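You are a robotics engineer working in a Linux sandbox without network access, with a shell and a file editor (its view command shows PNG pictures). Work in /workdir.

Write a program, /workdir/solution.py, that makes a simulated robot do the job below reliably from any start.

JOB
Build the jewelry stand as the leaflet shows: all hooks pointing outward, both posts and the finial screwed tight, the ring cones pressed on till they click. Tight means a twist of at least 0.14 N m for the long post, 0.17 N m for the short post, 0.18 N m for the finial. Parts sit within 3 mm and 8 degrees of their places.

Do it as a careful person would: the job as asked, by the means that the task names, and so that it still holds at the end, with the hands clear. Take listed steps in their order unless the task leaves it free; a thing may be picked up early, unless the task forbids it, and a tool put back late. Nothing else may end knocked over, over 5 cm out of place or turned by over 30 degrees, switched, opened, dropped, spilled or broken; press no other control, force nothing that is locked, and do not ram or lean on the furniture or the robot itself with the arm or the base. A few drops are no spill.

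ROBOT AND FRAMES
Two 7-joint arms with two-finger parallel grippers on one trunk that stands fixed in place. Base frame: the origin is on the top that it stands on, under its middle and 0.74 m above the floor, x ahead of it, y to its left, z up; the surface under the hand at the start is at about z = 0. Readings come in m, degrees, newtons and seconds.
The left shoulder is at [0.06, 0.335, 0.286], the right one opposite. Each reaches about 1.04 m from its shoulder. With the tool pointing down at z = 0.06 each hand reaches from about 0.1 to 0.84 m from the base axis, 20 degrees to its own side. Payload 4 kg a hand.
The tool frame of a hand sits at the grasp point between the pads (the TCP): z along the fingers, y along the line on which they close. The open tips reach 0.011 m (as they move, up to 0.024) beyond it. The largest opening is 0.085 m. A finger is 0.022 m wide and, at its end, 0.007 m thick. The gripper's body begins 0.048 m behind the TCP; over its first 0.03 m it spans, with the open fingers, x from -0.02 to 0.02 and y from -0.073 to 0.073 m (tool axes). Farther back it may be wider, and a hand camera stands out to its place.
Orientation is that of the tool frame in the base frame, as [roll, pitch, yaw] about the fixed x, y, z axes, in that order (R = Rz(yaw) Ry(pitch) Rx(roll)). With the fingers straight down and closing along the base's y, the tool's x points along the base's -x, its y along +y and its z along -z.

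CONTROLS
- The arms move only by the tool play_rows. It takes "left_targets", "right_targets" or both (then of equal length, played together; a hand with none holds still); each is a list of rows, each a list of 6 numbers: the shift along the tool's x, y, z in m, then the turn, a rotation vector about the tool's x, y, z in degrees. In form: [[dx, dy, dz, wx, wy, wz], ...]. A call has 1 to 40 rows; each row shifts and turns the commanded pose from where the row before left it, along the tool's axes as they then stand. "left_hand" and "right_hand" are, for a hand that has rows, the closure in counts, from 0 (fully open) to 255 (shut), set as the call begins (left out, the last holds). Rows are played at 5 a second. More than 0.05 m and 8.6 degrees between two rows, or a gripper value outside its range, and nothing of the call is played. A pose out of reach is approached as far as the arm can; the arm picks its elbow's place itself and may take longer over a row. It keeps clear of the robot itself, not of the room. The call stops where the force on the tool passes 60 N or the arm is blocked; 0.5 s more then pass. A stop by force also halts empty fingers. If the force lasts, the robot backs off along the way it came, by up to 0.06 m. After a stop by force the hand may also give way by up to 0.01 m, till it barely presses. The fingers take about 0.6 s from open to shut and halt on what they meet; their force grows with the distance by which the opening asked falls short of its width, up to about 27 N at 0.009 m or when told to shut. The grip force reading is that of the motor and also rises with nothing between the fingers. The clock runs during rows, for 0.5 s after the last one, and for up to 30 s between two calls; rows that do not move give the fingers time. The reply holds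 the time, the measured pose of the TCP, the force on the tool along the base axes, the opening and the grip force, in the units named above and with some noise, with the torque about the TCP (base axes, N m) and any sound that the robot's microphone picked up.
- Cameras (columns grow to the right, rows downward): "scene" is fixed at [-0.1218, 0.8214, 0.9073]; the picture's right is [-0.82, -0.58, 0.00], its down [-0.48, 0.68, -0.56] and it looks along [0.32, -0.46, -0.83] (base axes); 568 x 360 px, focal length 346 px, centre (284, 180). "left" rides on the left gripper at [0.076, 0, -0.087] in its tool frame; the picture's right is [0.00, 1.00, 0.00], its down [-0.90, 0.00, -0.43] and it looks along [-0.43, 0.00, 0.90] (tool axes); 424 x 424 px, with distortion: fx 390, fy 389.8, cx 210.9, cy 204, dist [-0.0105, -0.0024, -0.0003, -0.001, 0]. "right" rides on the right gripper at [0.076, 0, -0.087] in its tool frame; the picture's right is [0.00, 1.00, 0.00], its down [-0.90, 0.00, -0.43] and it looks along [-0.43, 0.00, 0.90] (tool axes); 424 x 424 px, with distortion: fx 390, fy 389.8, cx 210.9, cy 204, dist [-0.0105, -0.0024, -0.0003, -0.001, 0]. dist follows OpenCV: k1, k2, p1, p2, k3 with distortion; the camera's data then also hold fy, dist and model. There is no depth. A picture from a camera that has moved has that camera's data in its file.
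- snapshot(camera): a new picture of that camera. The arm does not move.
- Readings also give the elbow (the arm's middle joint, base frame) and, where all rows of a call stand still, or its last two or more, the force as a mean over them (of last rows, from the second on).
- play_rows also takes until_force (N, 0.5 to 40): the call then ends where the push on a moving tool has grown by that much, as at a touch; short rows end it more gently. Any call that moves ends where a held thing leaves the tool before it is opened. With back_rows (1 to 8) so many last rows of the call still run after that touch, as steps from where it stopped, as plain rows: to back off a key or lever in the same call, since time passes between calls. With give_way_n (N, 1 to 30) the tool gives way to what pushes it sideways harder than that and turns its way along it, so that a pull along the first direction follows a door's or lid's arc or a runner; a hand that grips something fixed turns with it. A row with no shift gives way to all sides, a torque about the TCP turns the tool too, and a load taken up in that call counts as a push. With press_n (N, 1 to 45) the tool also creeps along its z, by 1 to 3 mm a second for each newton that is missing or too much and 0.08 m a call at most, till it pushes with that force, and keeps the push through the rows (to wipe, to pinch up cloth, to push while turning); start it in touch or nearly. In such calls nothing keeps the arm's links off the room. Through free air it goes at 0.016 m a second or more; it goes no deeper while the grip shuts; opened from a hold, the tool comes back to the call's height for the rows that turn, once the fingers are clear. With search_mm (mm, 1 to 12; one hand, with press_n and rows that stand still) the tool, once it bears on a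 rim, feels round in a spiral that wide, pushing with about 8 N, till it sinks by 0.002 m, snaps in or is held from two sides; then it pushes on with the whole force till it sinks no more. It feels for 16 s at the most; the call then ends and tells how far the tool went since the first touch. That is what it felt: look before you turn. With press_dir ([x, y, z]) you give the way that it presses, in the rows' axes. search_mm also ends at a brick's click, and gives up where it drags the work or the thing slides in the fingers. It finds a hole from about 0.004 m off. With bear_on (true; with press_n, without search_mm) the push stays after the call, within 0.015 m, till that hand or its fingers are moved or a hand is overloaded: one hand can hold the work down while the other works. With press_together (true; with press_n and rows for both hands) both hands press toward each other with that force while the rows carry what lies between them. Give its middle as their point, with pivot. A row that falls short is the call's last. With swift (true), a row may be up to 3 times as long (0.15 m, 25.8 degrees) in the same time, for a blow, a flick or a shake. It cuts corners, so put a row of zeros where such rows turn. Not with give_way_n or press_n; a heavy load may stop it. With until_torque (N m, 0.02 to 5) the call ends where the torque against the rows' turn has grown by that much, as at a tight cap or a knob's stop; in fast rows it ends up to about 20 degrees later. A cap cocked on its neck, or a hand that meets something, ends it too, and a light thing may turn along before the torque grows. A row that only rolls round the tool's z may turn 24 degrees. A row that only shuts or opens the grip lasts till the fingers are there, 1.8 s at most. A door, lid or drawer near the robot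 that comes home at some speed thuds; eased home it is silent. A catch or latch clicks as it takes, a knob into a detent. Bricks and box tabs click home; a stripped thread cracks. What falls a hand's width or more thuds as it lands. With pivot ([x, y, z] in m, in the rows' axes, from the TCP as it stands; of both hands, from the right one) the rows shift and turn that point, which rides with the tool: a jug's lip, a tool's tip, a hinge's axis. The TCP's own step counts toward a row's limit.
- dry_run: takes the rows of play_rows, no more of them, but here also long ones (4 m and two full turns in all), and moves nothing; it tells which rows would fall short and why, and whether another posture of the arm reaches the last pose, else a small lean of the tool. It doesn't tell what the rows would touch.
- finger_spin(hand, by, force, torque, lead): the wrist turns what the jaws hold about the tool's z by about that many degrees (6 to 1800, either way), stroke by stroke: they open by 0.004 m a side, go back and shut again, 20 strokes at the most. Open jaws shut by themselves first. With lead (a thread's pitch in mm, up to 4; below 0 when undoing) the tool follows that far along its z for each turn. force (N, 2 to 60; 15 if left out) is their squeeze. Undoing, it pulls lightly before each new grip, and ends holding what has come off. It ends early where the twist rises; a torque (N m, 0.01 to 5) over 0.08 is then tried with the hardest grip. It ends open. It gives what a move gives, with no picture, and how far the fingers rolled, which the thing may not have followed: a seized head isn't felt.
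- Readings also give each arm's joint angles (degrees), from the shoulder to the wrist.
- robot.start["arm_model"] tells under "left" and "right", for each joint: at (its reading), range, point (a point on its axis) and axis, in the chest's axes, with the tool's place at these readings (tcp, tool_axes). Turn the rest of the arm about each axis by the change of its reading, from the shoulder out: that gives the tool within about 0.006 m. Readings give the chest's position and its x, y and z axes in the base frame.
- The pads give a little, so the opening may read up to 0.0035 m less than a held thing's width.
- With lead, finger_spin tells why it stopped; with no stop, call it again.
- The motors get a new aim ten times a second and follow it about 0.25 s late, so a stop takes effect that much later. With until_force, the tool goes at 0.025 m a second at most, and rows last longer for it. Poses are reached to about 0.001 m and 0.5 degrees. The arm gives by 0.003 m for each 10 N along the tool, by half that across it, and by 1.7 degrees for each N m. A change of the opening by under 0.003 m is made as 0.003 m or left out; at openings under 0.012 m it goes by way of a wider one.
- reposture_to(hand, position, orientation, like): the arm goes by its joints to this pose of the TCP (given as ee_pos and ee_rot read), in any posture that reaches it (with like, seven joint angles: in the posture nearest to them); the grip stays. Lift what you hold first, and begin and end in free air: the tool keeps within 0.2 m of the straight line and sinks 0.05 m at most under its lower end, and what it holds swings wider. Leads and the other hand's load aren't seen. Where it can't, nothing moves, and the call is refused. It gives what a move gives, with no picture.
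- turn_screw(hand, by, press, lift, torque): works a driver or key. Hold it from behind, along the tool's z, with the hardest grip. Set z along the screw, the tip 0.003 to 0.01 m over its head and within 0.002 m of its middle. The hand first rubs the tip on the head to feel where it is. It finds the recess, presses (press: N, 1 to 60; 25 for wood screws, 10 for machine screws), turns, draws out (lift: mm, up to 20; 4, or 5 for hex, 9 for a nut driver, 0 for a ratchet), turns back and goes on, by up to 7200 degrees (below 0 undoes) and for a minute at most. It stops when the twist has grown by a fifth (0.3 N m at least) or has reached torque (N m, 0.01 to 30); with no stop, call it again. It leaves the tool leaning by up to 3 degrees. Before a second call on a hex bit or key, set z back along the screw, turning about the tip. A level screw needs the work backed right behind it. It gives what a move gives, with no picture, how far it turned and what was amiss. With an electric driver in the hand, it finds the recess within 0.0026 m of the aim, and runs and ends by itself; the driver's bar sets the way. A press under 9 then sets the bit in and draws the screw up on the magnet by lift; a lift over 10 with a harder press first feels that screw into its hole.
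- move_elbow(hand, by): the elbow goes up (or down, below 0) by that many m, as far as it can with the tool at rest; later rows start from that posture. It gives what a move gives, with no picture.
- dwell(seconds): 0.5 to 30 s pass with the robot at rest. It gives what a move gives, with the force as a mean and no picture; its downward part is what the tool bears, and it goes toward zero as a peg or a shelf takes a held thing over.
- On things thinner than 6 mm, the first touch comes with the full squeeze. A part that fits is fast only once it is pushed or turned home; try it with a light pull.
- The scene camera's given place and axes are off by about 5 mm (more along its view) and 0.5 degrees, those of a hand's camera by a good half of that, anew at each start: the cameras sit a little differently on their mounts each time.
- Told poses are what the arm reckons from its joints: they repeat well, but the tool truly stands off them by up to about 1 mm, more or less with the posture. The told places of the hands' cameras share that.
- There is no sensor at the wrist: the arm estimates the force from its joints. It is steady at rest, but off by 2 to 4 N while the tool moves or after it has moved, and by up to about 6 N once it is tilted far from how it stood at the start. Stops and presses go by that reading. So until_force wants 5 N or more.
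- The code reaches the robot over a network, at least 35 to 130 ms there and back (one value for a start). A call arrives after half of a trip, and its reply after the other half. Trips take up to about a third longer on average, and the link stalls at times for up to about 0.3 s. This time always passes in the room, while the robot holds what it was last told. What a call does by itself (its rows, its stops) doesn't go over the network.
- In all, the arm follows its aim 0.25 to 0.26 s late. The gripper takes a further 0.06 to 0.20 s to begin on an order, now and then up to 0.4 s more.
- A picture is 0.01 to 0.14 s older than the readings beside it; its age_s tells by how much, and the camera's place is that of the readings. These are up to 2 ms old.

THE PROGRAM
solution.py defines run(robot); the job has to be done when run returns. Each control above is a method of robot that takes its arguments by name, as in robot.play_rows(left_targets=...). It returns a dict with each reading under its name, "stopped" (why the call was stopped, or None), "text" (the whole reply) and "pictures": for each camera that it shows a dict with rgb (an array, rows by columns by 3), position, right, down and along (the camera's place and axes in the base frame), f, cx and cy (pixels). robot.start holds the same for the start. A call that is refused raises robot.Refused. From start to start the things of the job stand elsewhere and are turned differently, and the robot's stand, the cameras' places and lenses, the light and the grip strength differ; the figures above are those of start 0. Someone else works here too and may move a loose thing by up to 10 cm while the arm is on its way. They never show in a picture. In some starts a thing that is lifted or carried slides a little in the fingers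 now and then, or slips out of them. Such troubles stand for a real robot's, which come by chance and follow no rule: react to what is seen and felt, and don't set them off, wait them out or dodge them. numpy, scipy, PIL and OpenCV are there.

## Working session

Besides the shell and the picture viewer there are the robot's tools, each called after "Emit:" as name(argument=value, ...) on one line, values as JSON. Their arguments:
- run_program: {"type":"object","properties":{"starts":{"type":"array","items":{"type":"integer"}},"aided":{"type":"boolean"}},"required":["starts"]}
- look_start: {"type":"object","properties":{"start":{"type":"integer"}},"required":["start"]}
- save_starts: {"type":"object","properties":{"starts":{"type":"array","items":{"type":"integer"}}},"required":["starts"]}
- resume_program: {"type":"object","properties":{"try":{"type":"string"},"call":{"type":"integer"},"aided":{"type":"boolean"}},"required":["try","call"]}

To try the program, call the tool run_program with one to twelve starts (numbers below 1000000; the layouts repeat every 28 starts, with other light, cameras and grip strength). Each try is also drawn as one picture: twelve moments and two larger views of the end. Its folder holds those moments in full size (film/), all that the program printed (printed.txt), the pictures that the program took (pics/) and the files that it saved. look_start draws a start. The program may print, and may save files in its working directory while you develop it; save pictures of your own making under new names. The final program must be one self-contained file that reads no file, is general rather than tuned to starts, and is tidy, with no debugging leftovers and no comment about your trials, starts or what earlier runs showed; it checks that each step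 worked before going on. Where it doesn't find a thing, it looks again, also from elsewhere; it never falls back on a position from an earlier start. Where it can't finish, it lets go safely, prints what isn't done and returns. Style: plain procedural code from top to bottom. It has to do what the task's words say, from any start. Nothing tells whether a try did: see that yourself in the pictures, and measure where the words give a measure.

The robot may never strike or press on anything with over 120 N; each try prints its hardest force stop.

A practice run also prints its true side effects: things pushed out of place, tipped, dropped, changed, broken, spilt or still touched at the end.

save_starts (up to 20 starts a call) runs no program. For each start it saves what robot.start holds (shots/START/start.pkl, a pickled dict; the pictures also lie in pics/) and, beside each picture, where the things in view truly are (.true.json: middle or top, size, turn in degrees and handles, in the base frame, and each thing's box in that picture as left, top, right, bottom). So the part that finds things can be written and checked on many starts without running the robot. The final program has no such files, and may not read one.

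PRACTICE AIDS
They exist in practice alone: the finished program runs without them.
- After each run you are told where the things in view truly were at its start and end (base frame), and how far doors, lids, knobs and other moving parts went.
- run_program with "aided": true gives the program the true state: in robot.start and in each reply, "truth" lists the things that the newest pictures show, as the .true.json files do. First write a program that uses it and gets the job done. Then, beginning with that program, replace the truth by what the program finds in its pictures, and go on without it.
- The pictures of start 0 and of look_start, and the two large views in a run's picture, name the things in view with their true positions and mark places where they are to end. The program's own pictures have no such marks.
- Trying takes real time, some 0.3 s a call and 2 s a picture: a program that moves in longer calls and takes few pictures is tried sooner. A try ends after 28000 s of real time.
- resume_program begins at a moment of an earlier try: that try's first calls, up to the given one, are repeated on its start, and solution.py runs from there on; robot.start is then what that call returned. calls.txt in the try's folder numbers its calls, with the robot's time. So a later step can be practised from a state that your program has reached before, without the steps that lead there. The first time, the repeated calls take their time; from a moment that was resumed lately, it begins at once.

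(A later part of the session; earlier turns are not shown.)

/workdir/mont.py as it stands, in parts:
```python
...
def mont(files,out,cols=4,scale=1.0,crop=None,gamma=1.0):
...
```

Emit:
run_program(starts=[2800,2801,2802,2803,2804,2805,2806,2807,2808,2809,2810,2811])

```text
start 2800: the program ran to its end; ended at 2174 s after 793 calls; force stops 0; side effects: none; picture: runs/063_start2800/film.png
truly, at the start (base frame, m): marble slab middle [0.29, 0.25, 0.016], turned -90.0 degrees; earring dish middle [0.132, 0.675, 0.013], turned -169.0 degrees; two-sided mirror middle [0.369, 0.499, 0.041], turned -87.0 degrees; six-way hub middle [0.46, 0.276, 0.013], turned -48.0 degrees; long hook middle [0.39, -0.033, 0.007], turned -126.0 degrees; long hook middle [0.508, 0.093, 0.007], turned 133.0 degrees; long hook middle [0.065, 0.239, 0.007], turned 159.0 degrees; long hook middle [0.411, -0.163, 0.007], turned 1.0 degrees; long hook middle [0.222, -0.179, 0.007], turned -167.0 degrees; long hook middle [0.126, 0.151, 0.007], turned -42.0 degrees; four-way hub middle [0.47, 0.625, 0.013], turned 163.0 degrees; short hook middle [0.338, 0.62, 0.007], turned 101.0 degrees; short hook middle [0.244, 0.452, 0.007], turned -80.0 degrees; short hook middle [0.591, 0.5, 0.007], turned -21.0 degrees; ring cone middle [0.243, 0.037, 0.008], turned -134.0 degrees; ring cone middle [0.163, 0.281, 0.008], turned 9.0 degrees
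truly, at the end (base frame, m): marble slab middle [0.29, 0.25, 0.016], turned -90.0 degrees; earring dish middle [0.262, 0.358, 0.031], turned 100.0 degrees; two-sided mirror middle [0.336, 0.35, 0.059], turned -90.0 degrees; six-way hub middle [0.29, 0.25, 0.101], turned -29.0 degrees; long hook middle [0.234, 0.216, 0.108], turned -149.0 degrees; long hook middle [0.348, 0.218, 0.106], turned -29.0 degrees; long hook middle [0.29, 0.316, 0.108], turned 91.0 degrees; long hook middle [0.29, 0.184, 0.108], turned -89.0 degrees; long hook middle [0.232, 0.282, 0.108], turned 151.0 degrees; long hook middle [0.347, 0.282, 0.108], turned 28.0 degrees; four-way hub middle [0.291, 0.249, 0.167], turned 88.0 degrees; short hook middle [0.346, 0.248, 0.174], turned -2.0 degrees; short hook middle [0.289, 0.194, 0.174], turned -92.0 degrees; short hook middle [0.292, 0.305, 0.174], turned 88.0 degrees; short hook middle [0.235, 0.251, 0.174], turned 179.0 degrees; ring cone middle [0.33, 0.16, 0.047], turned -86.0 degrees
At the dish: the dish is not where it was.
The stand is built.

start 2801: the program ran to its end; ended at 2097 s after 777 calls; force stops 0; side effects: none; picture: runs/063_start2801/film.png
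truly, at the start (base frame, m): marble slab middle [0.29, 0.25, 0.016], turned -90.0 degrees; earring dish middle [0.422, 0.292, 0.013], turned -12.0 degrees; two-sided mirror middle [0.361, 0.458, 0.041], turned -99.0 degrees; six-way hub middle [0.453, 0.01, 0.013], turned -70.0 degrees; long hook middle [0.166, -0.244, 0.007], turned -89.0 degrees; long hook middle [0.158, 0.261, 0.007], turned 105.0 degrees; long hook middle [0.366, -0.278, 0.007], turned 108.0 degrees; long hook middle [0.311, -0.018, 0.02], turned -163.0 degrees; long hook middle [0.118, 0.034, 0.007], turned 159.0 degrees; long hook middle [0.365, -0.107, 0.007], turned 93.0 degrees; four-way hub middle [0.531, 0.571, 0.013], turned -84.0 degrees; short hook middle [0.069, 0.467, 0.007], turned -147.0 degrees; short hook middle [0.357, 0.574, 0.007], turned 151.0 degrees; short hook middle [0.435, 0.562, 0.007], turned -145.0 degrees; short hook middle [0.38, 0.693, 0.007], turned -169.0 degrees; ring cone middle [0.486, 0.211, 0.008], turned 154.0 degrees
truly, at the end (base frame, m): marble slab middle [0.29, 0.25, 0.016], turned -90.0 degrees; earring dish middle [0.262, 0.359, 0.031], turned -5.0 degrees; two-sided mirror middle [0.336, 0.351, 0.059], turned -90.0 degrees; six-way hub middle [0.29, 0.25, 0.101], turned -31.0 degrees; long hook middle [0.348, 0.282, 0.108], turned 29.0 degrees; long hook middle [0.347, 0.216, 0.108], turned -31.0 degrees; long hook middle [0.233, 0.284, 0.106], turned 149.0 degrees; long hook middle [0.291, 0.317, 0.106], turned 89.0 degrees; long hook middle [0.233, 0.217, 0.108], turned -149.0 degrees; long hook middle [0.29, 0.183, 0.106], turned -91.0 degrees; four-way hub middle [0.291, 0.251, 0.167], turned -91.0 degrees; short hook middle [0.291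, 0.306, 0.174], turned 91.0 degrees; short hook middle [0.347, 0.25, 0.174], turned -1.0 degrees; short hook middle [0.235, 0.251, 0.174], turned 179.0 degrees; short hook middle [0.29, 0.194, 0.174], turned -91.0 degrees; ring cone middle [0.33, 0.16, 0.047], turned -120.0 degrees
At the long hook: there was no way to fit a long hook.
At the long hook: the long hook does not look as expected.
The stand is built.

start 2802: the program ran to its end; ended at 3120 s after 1078 calls; force stops 0; side effects: none; picture: runs/063_start2802/film.png
truly, at the start (base frame, m): marble slab middle [0.285, -0.148, 0.016], turned -90.0 degrees; earring dish middle [0.146, 0.033, 0.013], turned -146.0 degrees; two-sided mirror middle [0.318, 0.07, 0.041], turned -101.0 degrees; six-way hub middle [0.495, -0.368, 0.013], turned -84.0 degrees; long hook middle [0.442, -0.141, 0.007], turned 123.0 degrees; long hook middle [0.172, -0.574, 0.007], turned -71.0 degrees; long hook middle [0.512, -0.481, 0.007], turned -128.0 degrees; long hook middle [0.161, -0.376, 0.007], turned -158.0 degrees; four-way hub middle [0.5, 0.172, 0.013], turned 76.0 degrees; short hook middle [0.155, 0.308, 0.007], turned 79.0 degrees; ring cone middle [0.406, -0.273, 0.008], turned 98.0 degrees; ring cone middle [0.149, -0.344, 0.008], turned -69.0 degrees; ring cone middle [0.246, -0.554, 0.008], turned -38.0 degrees; long post middle [0.482, -0.217, 0.054], turned -85.0 degrees; short post middle [0.458, 0.057, 0.013], turned 69.0 degrees; finial middle [0.258, -0.361, 0.014], turned -174.0 degrees
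truly, at the end (base frame, m): marble slab middle [0.285, -0.149, 0.016], turned -90.0 degrees; earring dish middle [0.257, -0.041, 0.031], turned -178.0 degrees; two-sided mirror middle [0.426, -0.064, 0.004], turned 77.0 degrees; six-way hub middle [0.285, -0.148, 0.101], turned 30.0 degrees; long hook middle [0.285, -0.215, 0.106], turned -90.0 degrees; long hook middle [0.228, -0.182, 0.108], turned -149.0 degrees; long hook middle [0.343, -0.181, 0.106], turned -30.0 degrees; four-way hub middle [0.285, -0.149, 0.167], turned 89.0 degrees; short hook middle [0.286, -0.093, 0.174], turned 88.0 degrees; short hook middle [0.341, -0.149, 0.174], turned 1.0 degrees; short hook middle [0.229, -0.148, 0.174], turned 180.0 degrees; short hook middle [0.284, -0.204, 0.174], turned -91.0 degrees; ring cone middle [0.284, -0.274, 0.047], turned -170.0 degrees; ring cone middle [0.324, -0.239, 0.047], turned 12.0 degrees; ring cone middle [0.244, -0.239, 0.047], turned -58.0 degrees; long post middle [0.285, -0.149, 0.072], turned -39.0 degrees
At the mirror: the mirror does not go into its seat.
At the mirror: the mirror does not go into its seat.
At the mirror: the mirror does not go into its seat.
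At the mirror: the mirror did not stay in its seat.
At the mirror: the stand does not look as expected.
At the long hook: the long hook slipped out of the fingers.
At the long hook: the long hook slipped out of the fingers.
At the short hook: the short hook slipped out of the fingers.
At the short hook: the short hook slipped out of the fingers.
At the short hook: there was no way to fit a short hook.
At the short hook: the finial does not look as expected.
At the short hook: the short hook is not where it was.
At the finial: a mirror has left its seat.
At the mirror: there was no way to fit a mirror.
At the mirror: a mirror was missing.
At the mirror: there was no way to fit a mirror.
At the mirror: a mirror was missing.
At the mirror: there was no way to fit a mirror.
At the mirror: a mirror was missing.
At the mirror: there was no way to fit a mirror.
At the mirror: a mirror was missing.
At the mirror: there was no way to fit a mirror.
Stopped: no way was found to fit the mirror.
Not done: 1 x mirror not fitted.

start 2803: the program ran to its end; ended at 2289 s after 826 calls; force stops 0; side effects: none; picture: runs/063_start2803/film.png
truly, at the start (base frame, m): marble slab middle [0.356, 0.068, 0.016], turned 4.0 degrees; earring dish middle [0.281, 0.195, 0.013], turned -92.0 degrees; two-sided mirror middle [0.362, 0.272, 0.041], turned -105.0 degrees; six-way hub middle [0.463, -0.167, 0.013], turned -87.0 degrees; long hook middle [0.494, -0.311, 0.007], turned 73.0 degrees; long hook middle [0.234, -0.397, 0.007], turned -74.0 degrees; long hook middle [0.553, -0.224, 0.007], turned 1.0 degrees; long hook middle [0.353, -0.316, 0.007], turned 2.0 degrees; long hook middle [0.108, -0.073, 0.007], turned 103.0 degrees; long hook middle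 [0.361, -0.237, 0.009], turned -49.0 degrees; four-way hub middle [0.543, 0.358, 0.013], turned -173.0 degrees; short hook middle [0.401, 0.527, 0.007], turned 156.0 degrees; short hook middle [0.143, 0.03, 0.007], turned -130.0 degrees; short hook middle [0.259, 0.534, 0.007], turned -148.0 degrees; short hook middle [0.39, 0.421, 0.007], turned -161.0 degrees; ring cone middle [0.176, -0.301, 0.008], turned -121.0 degrees
truly, at the end (base frame, m): marble slab middle [0.356, 0.068, 0.016], turned 4.0 degrees; earring dish middle [0.25, 0.033, 0.031], turned -169.0 degrees; two-sided mirror middle [0.254, 0.107, 0.059], turned -176.0 degrees; six-way hub middle [0.356, 0.068, 0.101], turned 7.0 degrees; long hook middle [0.317, 0.121, 0.108], turned 126.0 degrees; long hook middle [0.422, 0.076, 0.106], turned 7.0 degrees; long hook middle [0.329, 0.008, 0.108], turned -115.0 degrees; long hook middle [0.29, 0.061, 0.108], turned -174.0 degrees; long hook middle [0.395, 0.015, 0.108], turned -54.0 degrees; long hook middle [0.382, 0.129, 0.106], turned 67.0 degrees; four-way hub middle [0.356, 0.068, 0.167], turned 94.0 degrees; short hook middle [0.412, 0.071, 0.174], turned 3.0 degrees; short hook middle [0.3, 0.064, 0.174], turned -176.0 degrees; short hook middle [0.353, 0.123, 0.174], turned 92.0 degrees; short hook middle [0.36, 0.012, 0.174], turned -86.0 degrees; ring cone middle [0.448, 0.033, 0.047], turned 13.0 degrees
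At the six-way hub: there was no way to fit a six-way hub.
At the six-way hub: there was no way to fit a six-way hub.
At the long hook: the long hook slipped out of the fingers.
At the long hook: there was no way to fit a long hook.
At the long hook: there was no way to fit a long hook.
At the finial: the finial sits badly in the fingers.
At the finial: the finial slipped out of the fingers.
The stand is built.

start 2804: the program ran to its end; ended at 2461 s after 885 calls; force stops 0; side effects: none; picture: runs/063_start2804/film.png
truly, at the start (base frame, m): marble slab middle [0.29, 0.25, 0.016], turned -90.0 degrees; earring dish middle [0.129, 0.426, 0.013], turned -31.0 degrees; two-sided mirror middle [0.378, 0.497, 0.041], turned -56.0 degrees; six-way hub middle [0.187, -0.007, 0.013], turned -119.0 degrees; long hook middle [0.113, 0.235, 0.007], turned 31.0 degrees; long hook middle [0.408, 0.041, 0.007], turned -22.0 degrees; long hook middle [0.405, -0.098, 0.007], turned -122.0 degrees; long hook middle [0.55, -0.05, 0.007], turned 61.0 degrees; long hook middle [0.266, -0.069, 0.005], turned 98.0 degrees; long hook middle [0.187, -0.229, 0.007], turned 97.0 degrees; four-way hub middle [0.446, 0.385, 0.013], turned 94.0 degrees; short hook middle [0.359, 0.613, 0.007], turned -98.0 degrees; short hook middle [0.484, 0.526, 0.007], turned -15.0 degrees; short hook middle [0.16, 0.33, 0.007], turned -85.0 degrees; ring cone middle [0.468, 0.179, 0.008], turned 158.0 degrees; ring cone middle [0.429, -0.184, 0.008], turned -39.0 degrees
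truly, at the end (base frame, m): marble slab middle [0.292, 0.246, 0.016], turned -90.0 degrees; earring dish middle [0.264, 0.354, 0.031], turned -81.0 degrees; two-sided mirror middle [0.337, 0.346, 0.059], turned 90.0 degrees; six-way hub middle [0.292, 0.246, 0.101], turned -151.0 degrees; long hook middle [0.236, 0.212, 0.108], turned -147.0 degrees; long hook middle [0.291, 0.312, 0.108], turned 93.0 degrees; long hook middle [0.235, 0.279, 0.108], turned 151.0 degrees; long hook middle [0.291, 0.18, 0.108], turned -92.0 degrees; long hook middle [0.349, 0.279, 0.108], turned 33.0 degrees; long hook middle [0.35, 0.214, 0.108], turned -28.0 degrees; four-way hub middle [0.292, 0.245, 0.167], turned -2.0 degrees; short hook middle [0.29, 0.19, 0.174], turned -92.0 degrees; short hook middle [0.236, 0.247, 0.174], turned 178.0 degrees; short hook middle [0.348, 0.243, 0.174], turned -2.0 degrees; short hook middle [0.294, 0.301, 0.174], turned 87.0 degrees; ring cone middle [0.253, 0.156, 0.047], turned -75.0 degrees
At the cone: the cone slipped out of the fingers.
At the six-way hub: there was no way to fit a six-way hub.
At the six-way hub: there was no way to fit a six-way hub.
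At the long hook: the long hook slipped out of the fingers.
At the long hook: the long hook sits badly in the fingers.
At the long hook: the long hook does not look as expected.
At the long hook: the long hook is not where it was.
At the long hook: there was no way to fit a long hook.
At the short hook: the short hook was not gripped well.
At the short hook: the short hook sits badly in the fingers.
At the short hook: the short hook slipped out of the fingers.
At the short hook: there was no way to fit a short hook.
At the short hook: the short hook does not look as expected.
At the short hook: the short hook slipped out of the fingers.
The stand is built.

start 2805: the program ran to its end; ended at 2269 s after 820 calls; force stops 0; side effects: none; picture: runs/063_start2805/film.png
truly, at the start (base frame, m): marble slab middle [0.277, 0.046, 0.016], turned -93.0 degrees; earring dish middle [0.185, 0.278, 0.013], turned 24.0 degrees; two-sided mirror middle [0.31, 0.258, 0.041], turned -95.0 degrees; six-way hub middle [0.47, -0.157, 0.013], turned 80.0 degrees; long hook middle [0.56, -0.26, 0.007], turned -22.0 degrees; long hook middle [0.375, -0.493, 0.007], turned -8.0 degrees; long hook middle [0.407, -0.48, 0.007], turned -17.0 degrees; long hook middle [0.126, -0.41, 0.007], turned 85.0 degrees; long hook middle [0.19, -0.163, 0.007], turned -111.0 degrees; long hook middle [0.494, -0.351, 0.009], turned -22.0 degrees; four-way hub middle [0.475, 0.278, 0.013], turned -91.0 degrees; short hook middle [0.312, 0.358, 0.007], turned 102.0 degrees; short hook middle [0.51, 0.035, 0.007], turned 99.0 degrees; short hook middle [0.417, 0.398, 0.007], turned 108.0 degrees; ring cone middle [0.46, -0.258, 0.008], turned 53.0 degrees; ring cone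 middle [0.1, -0.188, 0.008], turned -106.0 degrees
truly, at the end (base frame, m): marble slab middle [0.277, 0.046, 0.016], turned -93.0 degrees; earring dish middle [0.255, 0.155, 0.031], turned -12.0 degrees; two-sided mirror middle [0.329, 0.143, 0.059], turned -93.0 degrees; six-way hub middle [0.277, 0.045, 0.101], turned 147.0 degrees; long hook middle [0.274, -0.022, 0.106], turned -93.0 degrees; long hook middle [0.332, 0.009, 0.108], turned -33.0 degrees; long hook middle [0.219, 0.015, 0.108], turned -153.0 degrees; long hook middle [0.28, 0.112, 0.106], turned 87.0 degrees; long hook middle [0.221, 0.081, 0.108], turned 147.0 degrees; long hook middle [0.335, 0.076, 0.108], turned 28.0 degrees; four-way hub middle [0.278, 0.046, 0.167], turned -91.0 degrees; short hook middle [0.277, -0.01, 0.174], turned -92.0 degrees; short hook middle [0.279, 0.102, 0.174], turned 90.0 degrees; short hook middle [0.222, 0.047, 0.174], turned 179.0 degrees; short hook middle [0.334, 0.045, 0.174], turned -2.0 degrees; ring cone middle [0.312, -0.047, 0.047], turned 59.0 degrees
At the long hook: the long hook was not gripped well.
At the long hook: the long hook is not where it was.
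At the finial: the finial is not where it was.
At the finial: the finial was not gripped well.
At the finial: the finial lies otherwise than expected.
At the finial: the finial slipped out of the fingers.
The stand is built.

start 2806: the program ran to its end; ended at 2169 s after 823 calls; force stops 0; side effects: none; picture: runs/063_start2806/film.png
truly, at the start (base frame, m): marble slab middle [0.29, 0.05, 0.016], turned -90.0 degrees; earring dish middle [0.355, 0.405, 0.013], turned -124.0 degrees; two-sided mirror middle [0.351, 0.276, 0.041], turned -94.0 degrees; six-way hub middle [0.47, -0.325, 0.013], turned 99.0 degrees; long hook middle [0.435, 0.105, 0.007], turned -33.0 degrees; long hook middle [0.418, 0.016, 0.007], turned 148.0 degrees; long hook middle [0.129, -0.063, 0.007], turned -51.0 degrees; long hook middle [0.484, -0.141, 0.007], turned 121.0 degrees; long hook middle [0.17, -0.366, 0.007], turned -73.0 degrees; four-way hub middle [0.458, 0.221, 0.013], turned -152.0 degrees; short hook middle [0.428, 0.356, 0.007], turned 89.0 degrees; short hook middle [0.116, 0.26, 0.007], turned 93.0 degrees; short hook middle [0.584, 0.374, 0.007], turned -165.0 degrees; short hook middle [0.466, 0.423, 0.007], turned 172.0 degrees; ring cone middle [0.263, -0.447, 0.008], turned 81.0 degrees; ring cone middle [0.253, -0.311, 0.008], turned -72.0 degrees
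truly, at the end (base frame, m): marble slab middle [0.288, 0.05, 0.016], turned -90.0 degrees; earring dish middle [0.261, 0.158, 0.031], turned -173.0 degrees; two-sided mirror middle [0.335, 0.15, 0.059], turned -90.0 degrees; six-way hub middle [0.288, 0.05, 0.101], turned 151.0 degrees; long hook middle [0.231, 0.083, 0.106], turned 151.0 degrees; long hook middle [0.232, 0.017, 0.108], turned -149.0 degrees; long hook middle [0.287, 0.116, 0.108], turned 92.0 degrees; long hook middle [0.345, 0.084, 0.108], turned 31.0 degrees; long hook middle [0.347, 0.018, 0.106], turned -29.0 degrees; long hook middle [0.289, -0.017, 0.106], turned -89.0 degrees; four-way hub middle [0.289, 0.051, 0.167], turned 176.0 degrees; short hook middle [0.344, 0.047, 0.174], turned -4.0 degrees; short hook middle [0.285, -0.005, 0.174], turned -94.0 degrees; short hook middle [0.233, 0.055, 0.174], turned 176.0 degrees; short hook middle [0.292, 0.106, 0.174], turned 87.0 degrees; ring cone middle [0.288, -0.075, 0.047], turned -8.0 degrees
At the cone: the left arm finds no clear way.
At the long hook: the right arm finds no clear way.
The stand is built.

start 2807: the program ran to its end; ended at 2105 s after 767 calls; force stops 0; side effects: none; picture: runs/063_start2807/film.png
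truly, at the start (base frame, m): marble slab middle [0.24, 0.1, 0.016], turned -90.0 degrees; earring dish middle [0.067, 0.477, 0.013], turned -144.0 degrees; two-sided mirror middle [0.428, 0.22, 0.041], turned -71.0 degrees; six-way hub middle [0.457, -0.257, 0.013], turned 73.0 degrees; long hook middle [0.178, -0.362, 0.007], turned -100.0 degrees; long hook middle [0.189, -0.445, 0.007], turned -157.0 degrees; long hook middle [0.351, -0.306, 0.007], turned -100.0 degrees; long hook middle [0.512, -0.153, 0.007], turned -54.0 degrees; long hook middle [0.115, -0.109, 0.007], turned -178.0 degrees; long hook middle [0.368, -0.378, 0.007], turned -73.0 degrees; four-way hub middle [0.508, 0.469, 0.013], turned -72.0 degrees; short hook middle [0.348, 0.465, 0.007], turned 156.0 degrees; short hook middle [0.347, 0.365, 0.007], turned -146.0 degrees; short hook middle [0.182, 0.31, 0.007], turned 134.0 degrees; short hook middle [0.263, 0.3, 0.007], turned -69.0 degrees; ring cone middle [0.369, -0.089, 0.008], turned -30.0 degrees
truly, at the end (base frame, m): marble slab middle [0.24, 0.1, 0.016], turned -90.0 degrees; earring dish middle [0.211, 0.207, 0.031], turned 24.0 degrees; two-sided mirror middle [0.285, 0.199, 0.059], turned -90.0 degrees; six-way hub middle [0.24, 0.1, 0.101], turned 150.0 degrees; long hook middle [0.296, 0.133, 0.108], turned 30.0 degrees; long hook middle [0.24, 0.167, 0.106], turned 90.0 degrees; long hook middle [0.297, 0.067, 0.106], turned -30.0 degrees; long hook middle [0.24, 0.033, 0.106], turned -90.0 degrees; long hook middle [0.182, 0.067, 0.106], turned -150.0 degrees; long hook middle [0.182, 0.134, 0.106], turned 150.0 degrees; four-way hub middle [0.24, 0.1, 0.167], turned 180.0 degrees; short hook middle [0.296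, 0.1, 0.174], turned -1.0 degrees; short hook middle [0.184, 0.1, 0.174], turned 180.0 degrees; short hook middle [0.239, 0.044, 0.174], turned -93.0 degrees; short hook middle [0.24, 0.156, 0.174], turned 90.0 degrees; ring cone middle [0.2, 0.01, 0.047], turned -78.0 degrees
The stand is built.

start 2808: the program ran to its end; ended at 2109 s after 777 calls; force stops 0; side effects: none; picture: runs/063_start2808/film.png
truly, at the start (base frame, m): marble slab middle [0.29, -0.25, 0.016], turned -90.0 degrees; earring dish middle [0.129, -0.09, 0.013], turned -11.0 degrees; two-sided mirror middle [0.346, -0.03, 0.041], turned -94.0 degrees; six-way hub middle [0.576, -0.48, 0.013], turned -87.0 degrees; long hook middle [0.133, -0.675, 0.007], turned 175.0 degrees; long hook middle [0.248, -0.473, 0.009], turned 61.0 degrees; long hook middle [0.515, -0.695, 0.007], turned 24.0 degrees; long hook middle [0.45, -0.391, 0.007], turned 76.0 degrees; long hook middle [0.136, -0.501, 0.007], turned -73.0 degrees; four-way hub middle [0.461, -0.015, 0.013], turned -8.0 degrees; short hook middle [0.378, 0.154, 0.007], turned 157.0 degrees; short hook middle [0.188, 0.112, 0.007], turned 55.0 degrees; short hook middle [0.128, -0.002, 0.007], turned 51.0 degrees; ring cone middle [0.158, -0.384, 0.008], turned -152.0 degrees; ring cone middle [0.413, -0.558, 0.008], turned 36.0 degrees; ring cone middle [0.42, -0.643, 0.008], turned -178.0 degrees
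truly, at the end (base frame, m): marble slab middle [0.29, -0.249, 0.016], turned -90.0 degrees; earring dish middle [0.262, -0.141, 0.031], turned -99.0 degrees; two-sided mirror middle [0.335, -0.15, 0.059], turned -90.0 degrees; six-way hub middle [0.289, -0.25, 0.101], turned -30.0 degrees; long hook middle [0.347, -0.216, 0.108], turned 30.0 degrees; long hook middle [0.29, -0.184, 0.108], turned 89.0 degrees; long hook middle [0.231, -0.283, 0.106], turned -150.0 degrees; long hook middle [0.232, -0.216, 0.106], turned 150.0 degrees; long hook middle [0.347, -0.284, 0.106], turned -30.0 degrees; long hook middle [0.29, -0.315, 0.108], turned -89.0 degrees; four-way hub middle [0.29, -0.25, 0.167], turned 0.0 degrees; short hook middle [0.291, -0.193, 0.174], turned 88.0 degrees; short hook middle [0.235, -0.25, 0.174], turned 180.0 degrees; short hook middle [0.29, -0.305, 0.174], turned -90.0 degrees; short hook middle [0.346, -0.25, 0.174], turned 0.0 degrees; ring cone middle [0.33, -0.339, 0.047], turned 66.0 degrees
At the long hook: the long hook slipped out of the fingers.
At the finial: there is no room to grip the finial.
The stand is built.

start 2809: the program ran to its end; ended at 2163 s after 781 calls; force stops 0; side effects: none; picture: runs/063_start2809/film.png
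truly, at the start (base frame, m): marble slab middle [0.29, -0.15, 0.016], turned -90.0 degrees; earring dish middle [0.193, 0.08, 0.013], turned -102.0 degrees; two-sided mirror middle [0.308, 0.07, 0.041], turned -62.0 degrees; six-way hub middle [0.462, -0.349, 0.013], turned 40.0 degrees; long hook middle [0.341, -0.601, 0.009], turned -103.0 degrees; long hook middle [0.421, -0.469, 0.007], turned 25.0 degrees; long hook middle [0.256, -0.459, 0.007], turned 93.0 degrees; long hook middle [0.229, -0.341, 0.007], turned 112.0 degrees; long hook middle [0.179, -0.651, 0.007], turned 87.0 degrees; long hook middle [0.064, -0.457, 0.007], turned 76.0 degrees; four-way hub middle [0.448, 0.092, 0.013], turned 98.0 degrees; short hook middle [0.18, 0.005, 0.007], turned -108.0 degrees; ring cone middle [0.098, -0.539, 0.008], turned -76.0 degrees; ring cone middle [0.396, -0.54, 0.008], turned 137.0 degrees; ring cone middle [0.501, -0.553, 0.008], turned -95.0 degrees; long post middle [0.393, -0.19, 0.054], turned -106.0 degrees
truly, at the end (base frame, m): marble slab middle [0.29, -0.15, 0.016], turned -90.0 degrees; earring dish middle [0.262, -0.042, 0.031], turned -72.0 degrees; two-sided mirror middle [0.334, -0.05, 0.059], turned -90.0 degrees; six-way hub middle [0.29, -0.149, 0.101], turned 31.0 degrees; long hook middle [0.233, -0.117, 0.108], turned 150.0 degrees; long hook middle [0.347, -0.182, 0.108], turned -29.0 degrees; long hook middle [0.347, -0.117, 0.108], turned 28.0 degrees; long hook middle [0.289, -0.083, 0.106], turned 91.0 degrees; long hook middle [0.29, -0.216, 0.108], turned -89.0 degrees; long hook middle [0.233, -0.183, 0.108], turned -149.0 degrees; four-way hub middle [0.29, -0.15, 0.167], turned 91.0 degrees; short hook middle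 [0.291, -0.206, 0.174], turned -91.0 degrees; short hook middle [0.346, -0.149, 0.174], turned 1.0 degrees; short hook middle [0.235, -0.151, 0.174], turned 180.0 degrees; short hook middle [0.29, -0.094, 0.174], turned 91.0 degrees; ring cone middle [0.25, -0.24, 0.047], turned 100.0 degrees
At the dish: the stand does not look as expected.
At the short post: the short hook is not where it was.
At the short hook: the short hook does not look as expected.
The stand is built.

start 2810: the program ran to its end; ended at 2739 s after 958 calls; force stops 0; side effects: none; picture: runs/063_start2810/film.png
truly, at the start (base frame, m): marble slab middle [0.24, 0.0, 0.016], turned -90.0 degrees; earring dish middle [0.536, 0.275, 0.013], turned -109.0 degrees; two-sided mirror middle [0.216, 0.224, 0.041], turned -81.0 degrees; six-way hub middle [0.416, -0.305, 0.013], turned -85.0 degrees; long hook middle [0.454, 0.114, 0.007], turned 75.0 degrees; long hook middle [0.304, -0.335, 0.007], turned -84.0 degrees; long hook middle [0.116, -0.109, 0.007], turned -8.0 degrees; long hook middle [0.193, -0.241, 0.007], turned 113.0 degrees; long hook middle [0.24, -0.502, 0.007], turned -105.0 degrees; long hook middle [0.182, -0.391, 0.007], turned 121.0 degrees; four-way hub middle [0.415, 0.215, 0.013], turned -90.0 degrees; short hook middle [-0.007, 0.237, 0.007], turned -45.0 degrees; short hook middle [0.358, 0.133, 0.007], turned -67.0 degrees; short hook middle [0.123, 0.169, 0.007], turned -160.0 degrees; short hook middle [0.21, 0.535, 0.007], turned -17.0 degrees; ring cone middle [0.4, -0.015, 0.008], turned -47.0 degrees
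truly, at the end (base frame, m): marble slab middle [0.24, 0.0, 0.016], turned -90.0 degrees; earring dish middle [0.212, 0.108, 0.031], turned -139.0 degrees; two-sided mirror middle [0.289, 0.1, 0.059], turned -90.0 degrees; six-way hub middle [0.24, 0.0, 0.101], turned -31.0 degrees; long hook middle [0.242, 0.066, 0.108], turned 88.0 degrees; long hook middle [0.183, 0.035, 0.106], turned 149.0 degrees; long hook middle [0.298, 0.031, 0.108], turned 28.0 degrees; long hook middle [0.182, -0.031, 0.108], turned -152.0 degrees; four-way hub middle [0.24, 0.0, 0.167], turned -179.0 degrees; short hook middle [0.296, 0.002, 0.174], turned 2.0 degrees; short hook middle [0.239, 0.056, 0.174], turned 91.0 degrees; short hook middle [0.185, -0.001, 0.174], turned -179.0 degrees; short hook middle [0.242, -0.055, 0.174], turned -87.0 degrees; ring cone middle [0.2, -0.09, 0.047], turned -61.0 degrees; ring cone middle [0.24, -0.125, 0.047], turned 60.0 degrees; long post middle [0.24, 0.0, 0.072], turned -115.0 degrees
At the dish: the stand does not look as expected.
At the long hook: there was no way to fit a long hook.
At the long hook: there was no way to fit a long hook.
At the short hook: the short hook does not look as expected.
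At the short hook: the short hook does not look as expected.
At the short hook: there was no way to fit a short hook.
At the short hook: the left arm finds no clear way.
At the short hook: there was no way to fit a short hook.
At the short hook: there was no way to fit a short hook.
At the finial: the finial does not look as expected.
The stand is built.

start 2811: the program ran to its end; ended at 2479 s after 881 calls; force stops 0; side effects: none; picture: runs/063_start2811/film.png
truly, at the start (base frame, m): marble slab middle [0.31, -0.055, 0.016], turned -90.0 degrees; earring dish middle [0.147, 0.089, 0.013], turned 34.0 degrees; two-sided mirror middle [0.284, 0.17, 0.041], turned -97.0 degrees; six-way hub middle [0.457, -0.293, 0.013], turned -93.0 degrees; long hook middle [0.126, -0.188, 0.007], turned -55.0 degrees; long hook middle [0.508, -0.519, 0.007], turned 175.0 degrees; long hook middle [0.193, -0.164, 0.007], turned 100.0 degrees; long hook middle [0.487, -0.198, 0.007], turned 177.0 degrees; long hook middle [0.504, -0.406, 0.007], turned 89.0 degrees; long hook middle [0.325, -0.589, 0.007], turned 44.0 degrees; four-way hub middle [0.464, -0.026, 0.013], turned -174.0 degrees; short hook middle [0.351, 0.313, 0.007], turned 15.0 degrees; short hook middle [0.366, 0.445, 0.007], turned 14.0 degrees; short hook middle [0.433, 0.312, 0.007], turned -121.0 degrees; short hook middle [0.568, 0.169, 0.007], turned 132.0 degrees; ring cone middle [0.488, -0.119, 0.008], turned -123.0 degrees
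truly, at the end (base frame, m): marble slab middle [0.31, -0.055, 0.016], turned -90.0 degrees; earring dish middle [0.281, 0.053, 0.031], turned 3.0 degrees; two-sided mirror middle [0.355, 0.046, 0.059], turned -90.0 degrees; six-way hub middle [0.31, -0.054, 0.101], turned -89.0 degrees; long hook middle [0.253, -0.089, 0.108], turned -149.0 degrees; long hook middle [0.251, -0.022, 0.106], turned 151.0 degrees; long hook middle [0.367, -0.087, 0.108], turned -30.0 degrees; long hook middle [0.311, -0.12, 0.108], turned -89.0 degrees; long hook middle [0.367, -0.021, 0.108], turned 31.0 degrees; long hook middle [0.309, 0.012, 0.108], turned 91.0 degrees; four-way hub middle [0.309, -0.055, 0.167], turned -178.0 degrees; short hook middle [0.312, -0.111, 0.174], turned -88.0 degrees; short hook middle [0.365, -0.053, 0.174], turned 3.0 degrees; short hook middle [0.307, 0.0, 0.174], turned 92.0 degrees; short hook middle [0.254, -0.058, 0.174], turned -178.0 degrees; ring cone middle [0.35, -0.145, 0.047], turned -79.0 degrees
At the dish: the dish slipped out of the fingers.
At the dish: the dish does not look as expected.
At the cone: there is no room to grip the cone.
At the cone: the long hook is not where it was.
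At the long hook: the long hook was not gripped well.
At the long hook: the long hook is not where it was.
At the long hook: the long hook slipped out of the fingers.
At the long hook: the long hook slipped out of the fingers.
At the long hook: the long hook does not look as expected.
At the short hook: the short hook slipped out of the fingers.
At the short hook: the short hook slipped out of the fingers.
At the finial: there is no room to grip the finial.
At the finial: the finial does not look as expected.
The stand is built.
```

```bash
cd /workdir; grep -n "^SLOT\|^RING\|\"mirror\"" src/b_shapes.py | cut -c1-200; sed -n 1,3p runs/063_start2802/calls.txt | cut -c1-250; awk 'NR>=95 && NR<=250' runs/063_start2802/calls.txt | cut -c1-60 | awk '{printf "%s | ", $0}' | cut -c1-3000; ls runs/063_start2802/pics/*.png | sed -n 28,66p | xargs -n1 basename | tr '\n' ' '; cat mont.py
```

```text
48:RING, SLOT = (-108, -28), (-100, 46)
51:    "mirror": mirror(),
68:MIDDLE = {kind: SHAPE[kind][0].mean(0) for kind in SHAPE} | {"mirror": np.array([0, 0, 0.05])}
71:PERIOD = dict.fromkeys(SHAPE, 360) | {"slab": 180, "mirror": 180, "six-way hub": 60, "four-way hub": 90}
87:RESTS["mirror"] = [np.eye(4), resting("mirror", turn("x", 90))]
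88:STEADY_RESTS = RESTS | {"mirror": RESTS["mirror"][1:], "long hook": RESTS["long hook"][:4], "short hook": RESTS["short hook"][:3]}
1 3.5 s reposture_to
2 11.3 s reposture_to
3 11.3 s snapshot
95 263.3 s play_rows | 96 265.2 s play_rows | 97 266.4 s reposture_to | 98 266.4 s snapshot | 99 269.6 s play_rows | 100 270.9 s play_rows | 101 288.1 s play_rows | 102 289.7 s play_rows | 103 289.8 s snapshot | 104 293.5 s play_rows | 105 294.9 s play_rows | 106 297.6 s play_rows | 107 314.8 s play_rows | 108 331.6 s play_rows | 109 333.3 s play_rows | 110 333.4 s snapshot | 111 336.8 s play_rows | 112 338.1 s play_rows | 113 340.9 s play_rows | 114 358.1 s play_rows | 115 374.8 s play_rows | 116 376.6 s play_rows | 117 377.8 s reposture_to | 118 378.1 s snapshot | 119 381.5 s play_rows | 120 382.8 s play_rows | 121 385.7 s play_rows | 122 402.9 s play_rows | 123 419.6 s play_rows | 124 421.6 s play_rows | 125 421.7 s snapshot | 126 425.0 s play_rows | 127 426.4 s play_rows | 128 429.6 s play_rows | 129 446.8 s play_rows | 130 458.9 s play_rows | 131 461.3 s play_rows | 132 461.6 s snapshot | 133 465.3 s play_rows | 134 466.6 s play_rows | 135 469.8 s play_rows | 136 486.9 s play_rows | 137 503.7 s play_rows | 138 505.5 s play_rows | 139 506.8 s reposture_to | 140 506.9 s snapshot | 141 510.2 s play_rows | 142 511.6 s play_rows | 143 514.9 s play_rows | 144 515.9 s play_rows | 145 517.7 s play_rows | 146 519.0 s play_rows | 147 519.1 s snapshot | 148 522.1 s reposture_to | 149 522.2 s snapshot | 150 525.6 s reposture_to | 151 525.7 s snapshot | 152 534.1 s reposture_to | 153 534.1 s snapshot | 154 544.3 s reposture_to | 155 544.3 s snapshot | 156 550.6 s reposture_to | 157 550.6 s snapshot | 158 555.7 s reposture_to | 159 555.8 s snapshot | 160 566.1 s reposture_to | 161 569.3 s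 reposture_to | 162 569.3 s snapshot | 163 574.2 s play_rows | 164 576.3 s play_rows | 165 577.9 s play_rows | 166 580.8 s play_rows | 167 583.4 s reposture_to | 168 585.6 s reposture_to | 169 588.7 s reposture_to | 170 590.9 s reposture_to | 171 593.1 s reposture_to | 172 593.1 s snapshot | 173 597.9 s play_rows | 174 599.3 s play_rows | 175 601.4 s play_rows | 176 609.0 s play_rows | 177 609.9 s play_rows | 178 611.7 s play_rows | 179 612.6 s play_rows | 180 612.7 s snapshot | 181 616.1 s reposture_to | 182 616.1 s snapshot | 183 620.4 s reposture_to | 184 620.5 s snapshot | 185 623.6 s play_rows | 186 625.8 s play_rows | 187 627.5 s play_rows | 188 630.4 s play_rows | 189 632.2 s reposture_to | 190 632.3 s snapshot | 191 634.1 s play_rows | 192 635.5 s play_rows | 193 638.1 s play_rows | 194 639.5 s play_rows | 195 641.2 s play_rows | 196 642.4 s play_rows | 197 642.5 s snapshot | 198 649.8 s reposture_to | 199 655.4 s reposture_to | 200 660.8 s reposture_to | 201 660.9 s snapshot | 202 664.3 s play_rows | 203 666.5 s play_rows | 204 667.5 s play_rows | 205 670.5 s play_rows | 206 675.5 s reposture_to | 207 677.1 s reposture_to | 208 679.6 s reposture_to | 209 682.0 s reposture_to | 210 684.5 s reposture_to | 211 687.2 s reposture_to | 212 689.1 s reposture_to | 213 689.2 s snapshot | 214 692.9 s play_rows | 215 694.7 s play_rows | 216 695.7 s play_rows | 217 697.5 s p
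099_right.png 1000_right.png 1002_right.png 1006_left.png 1008_left.png 1010_left.png 1013_left.png 1015_left.png 1017_left.png 1020_right.png 1022_right.png 1024_right.png 1026_right.png 1028_right.png 1030_right.png 1032_right.png 1035_right.png 1039_right.png 1043_left.png 1045_left.png 1047_left.png 1049_left.png 1051_left.png 1053_left.png 1056_right.png 1058_right.png 1060_right.png 1062_right.png 1065_right.png 1067_right.png 1069_right.png 1071_right.png 1075_left.png 1077_left.png 1079_left.png 107_right.png 1081_left.png 1084_left.png 1086_left.png import sys,cv2,numpy as np,os
def mont(files,out,cols=4,scale=1.0,crop=None,gamma=1.0):
    ims=[]
    for f in files:
        im=cv2.imread(f) if isinstance(f,str) else f
        if crop: im=im[crop[1]:crop[3],crop[0]:crop[2]]
        im=cv2.resize(im,None,fx=scale,fy=scale,interpolation=cv2.INTER_CUBIC if scale>=1 else cv2.INTER_AREA)
        if gamma!=1: im=(255*(im/255.)**gamma).astype(np.uint8)
        im=im.copy()
        if isinstance(f,str): cv2.putText(im,os.path.basename(f)[:-4],(3,14),0,0.5,(0,255,255),1)
        ims.append(im)
    h=max(i.shape[0] for i in ims);w=max(i.shape[1] for i in ims)
    ims=[np.pad(i,((0,h-i.shape[0]),(0,w-i.shape[1]),(0,0))) for i in ims]
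    while len(ims)%cols: ims.append(np.zeros_like(ims[0]))
    cv2.imwrite(out,np.vstack([np.hstack(ims[i:i+cols]) for i in range(0,len(ims),cols)]))
```

```bash
cd /workdir && cat > pm.py <<'EOF'
import sys,glob,os
from mont import mont
run,a,b=sys.argv[1],int(sys.argv[2]),int(sys.argv[3])
snaps=[int(l.split()[0]) for l in open(f'runs/{run}/calls.txt') if 'snapshot' in l]
fs=sorted(glob.glob(f'runs/{run}/pics/*.png'),key=lambda f:int(os.path.basename(f).split('_')[0]))[3:]
sel=[(n,f) for n,f in zip(snaps,fs) if a<=n<=b]
print(len(snaps),len(fs),[(n,os.path.basename(f)) for n,f in sel])
mont([f for n,f in sel],'tmp/m.png',int(sys.argv[4]) if len(sys.argv)>4 else 4,float(sys.argv[5]) if len(sys.argv)>5 else .9,gamma=.8)
EOF
python pm.py 063_start2802 88 150; awk 'NR>=86 && NR<=96' runs/063_start2802/calls.txt | tr '\n' '|'; grep -n -A8 "^def mirror" src/b_shapes.py
```

```text
222 222 [(91, '114_right.png'), (98, '122_right.png'), (103, '128_right.png'), (110, '137_right.png'), (118, '147_right.png'), (125, '155_right.png'), (132, '164_right.png'), (140, '173_right.png'), (147, '181_right.png'), (149, '183_right.png')]
86 218.9 s play_rows|87 220.3 s play_rows|88 221.7 s play_rows|89 238.9 s play_rows|90 240.4 s play_rows|91 240.5 s snapshot|92 244.3 s play_rows|93 245.7 s play_rows|94 247.2 s play_rows|95 263.3 s play_rows|96 265.2 s play_rows|40:def mirror():
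41-    rim = [np.vstack([apply(turn("y", a), block(29.5, 32, -4, 4, 0, 0)) for a in (angle, angle + 15)]) + [0, 0, 0.05]
42-           for angle in range(0, 360, 15)]
43-    return rim + [block(-17, 17, -3, 3, 14, 20)]
44-
45-
46-SLAB_TOP = 0.018
47-PEGS = [(125, 0), (90, 40), (90, -40)]
48-RING, SLOT = (-108, -28), (-100, 46)
```

View /workdir/tmp/m.png

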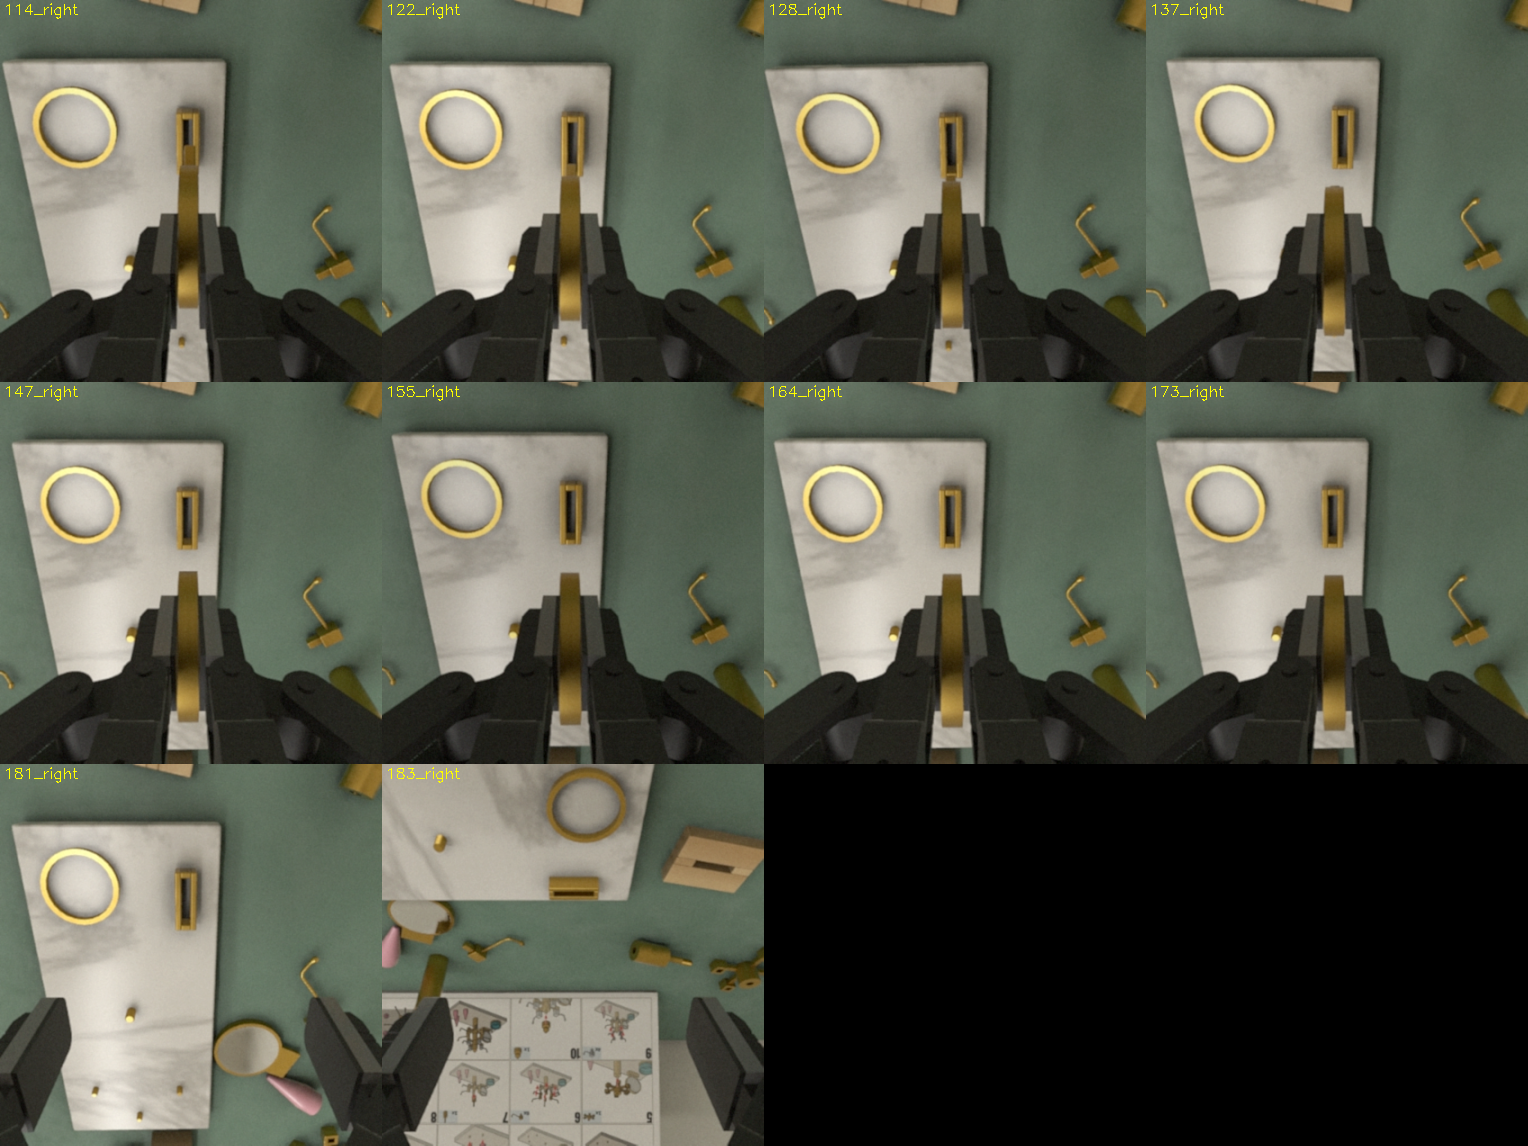

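```bash
cd /workdir && awk 'NR>=66 && NR<=90' runs/063_start2802/calls.txt | tr '\n' '|'; python pm.py 063_start2802 66 86; cp tmp/m.png tmp/m1.png; python pm.py 063_start2802 160 198; python - <<'EOF'
import cv2,numpy as np
a,b=cv2.imread('/workdir/tmp/m1.png'),cv2.imread('/workdir/tmp/m.png')
cv2.imwrite('/workdir/tmp/m.png',np.vstack([a,b]))
EOF
```

```text
66 165.7 s play_rows|67 167.1 s play_rows|68 168.0 s play_rows|69 169.8 s play_rows|70 173.1 s reposture_to|71 175.7 s reposture_to|72 176.7 s play_rows|73 176.7 s snapshot|74 181.9 s play_rows|75 184.1 s play_rows|76 185.3 s play_rows|77 188.2 s play_rows|78 190.2 s reposture_to|79 190.2 s snapshot|80 193.6 s play_rows|81 194.9 s play_rows|82 196.1 s play_rows|83 213.3 s play_rows|84 214.7 s play_rows|85 214.7 s snapshot|86 218.9 s play_rows|87 220.3 s play_rows|88 221.7 s play_rows|89 238.9 s play_rows|90 240.4 s play_rows|222 222 [(73, '092_right.png'), (79, '099_right.png'), (85, '107_right.png')]
222 222 [(162, '197_right.png'), (172, '209_right.png'), (180, '218_right.png'), (182, '220_right.png'), (184, '222_right.png'), (190, '228_right.png'), (197, '236_right.png')]
```

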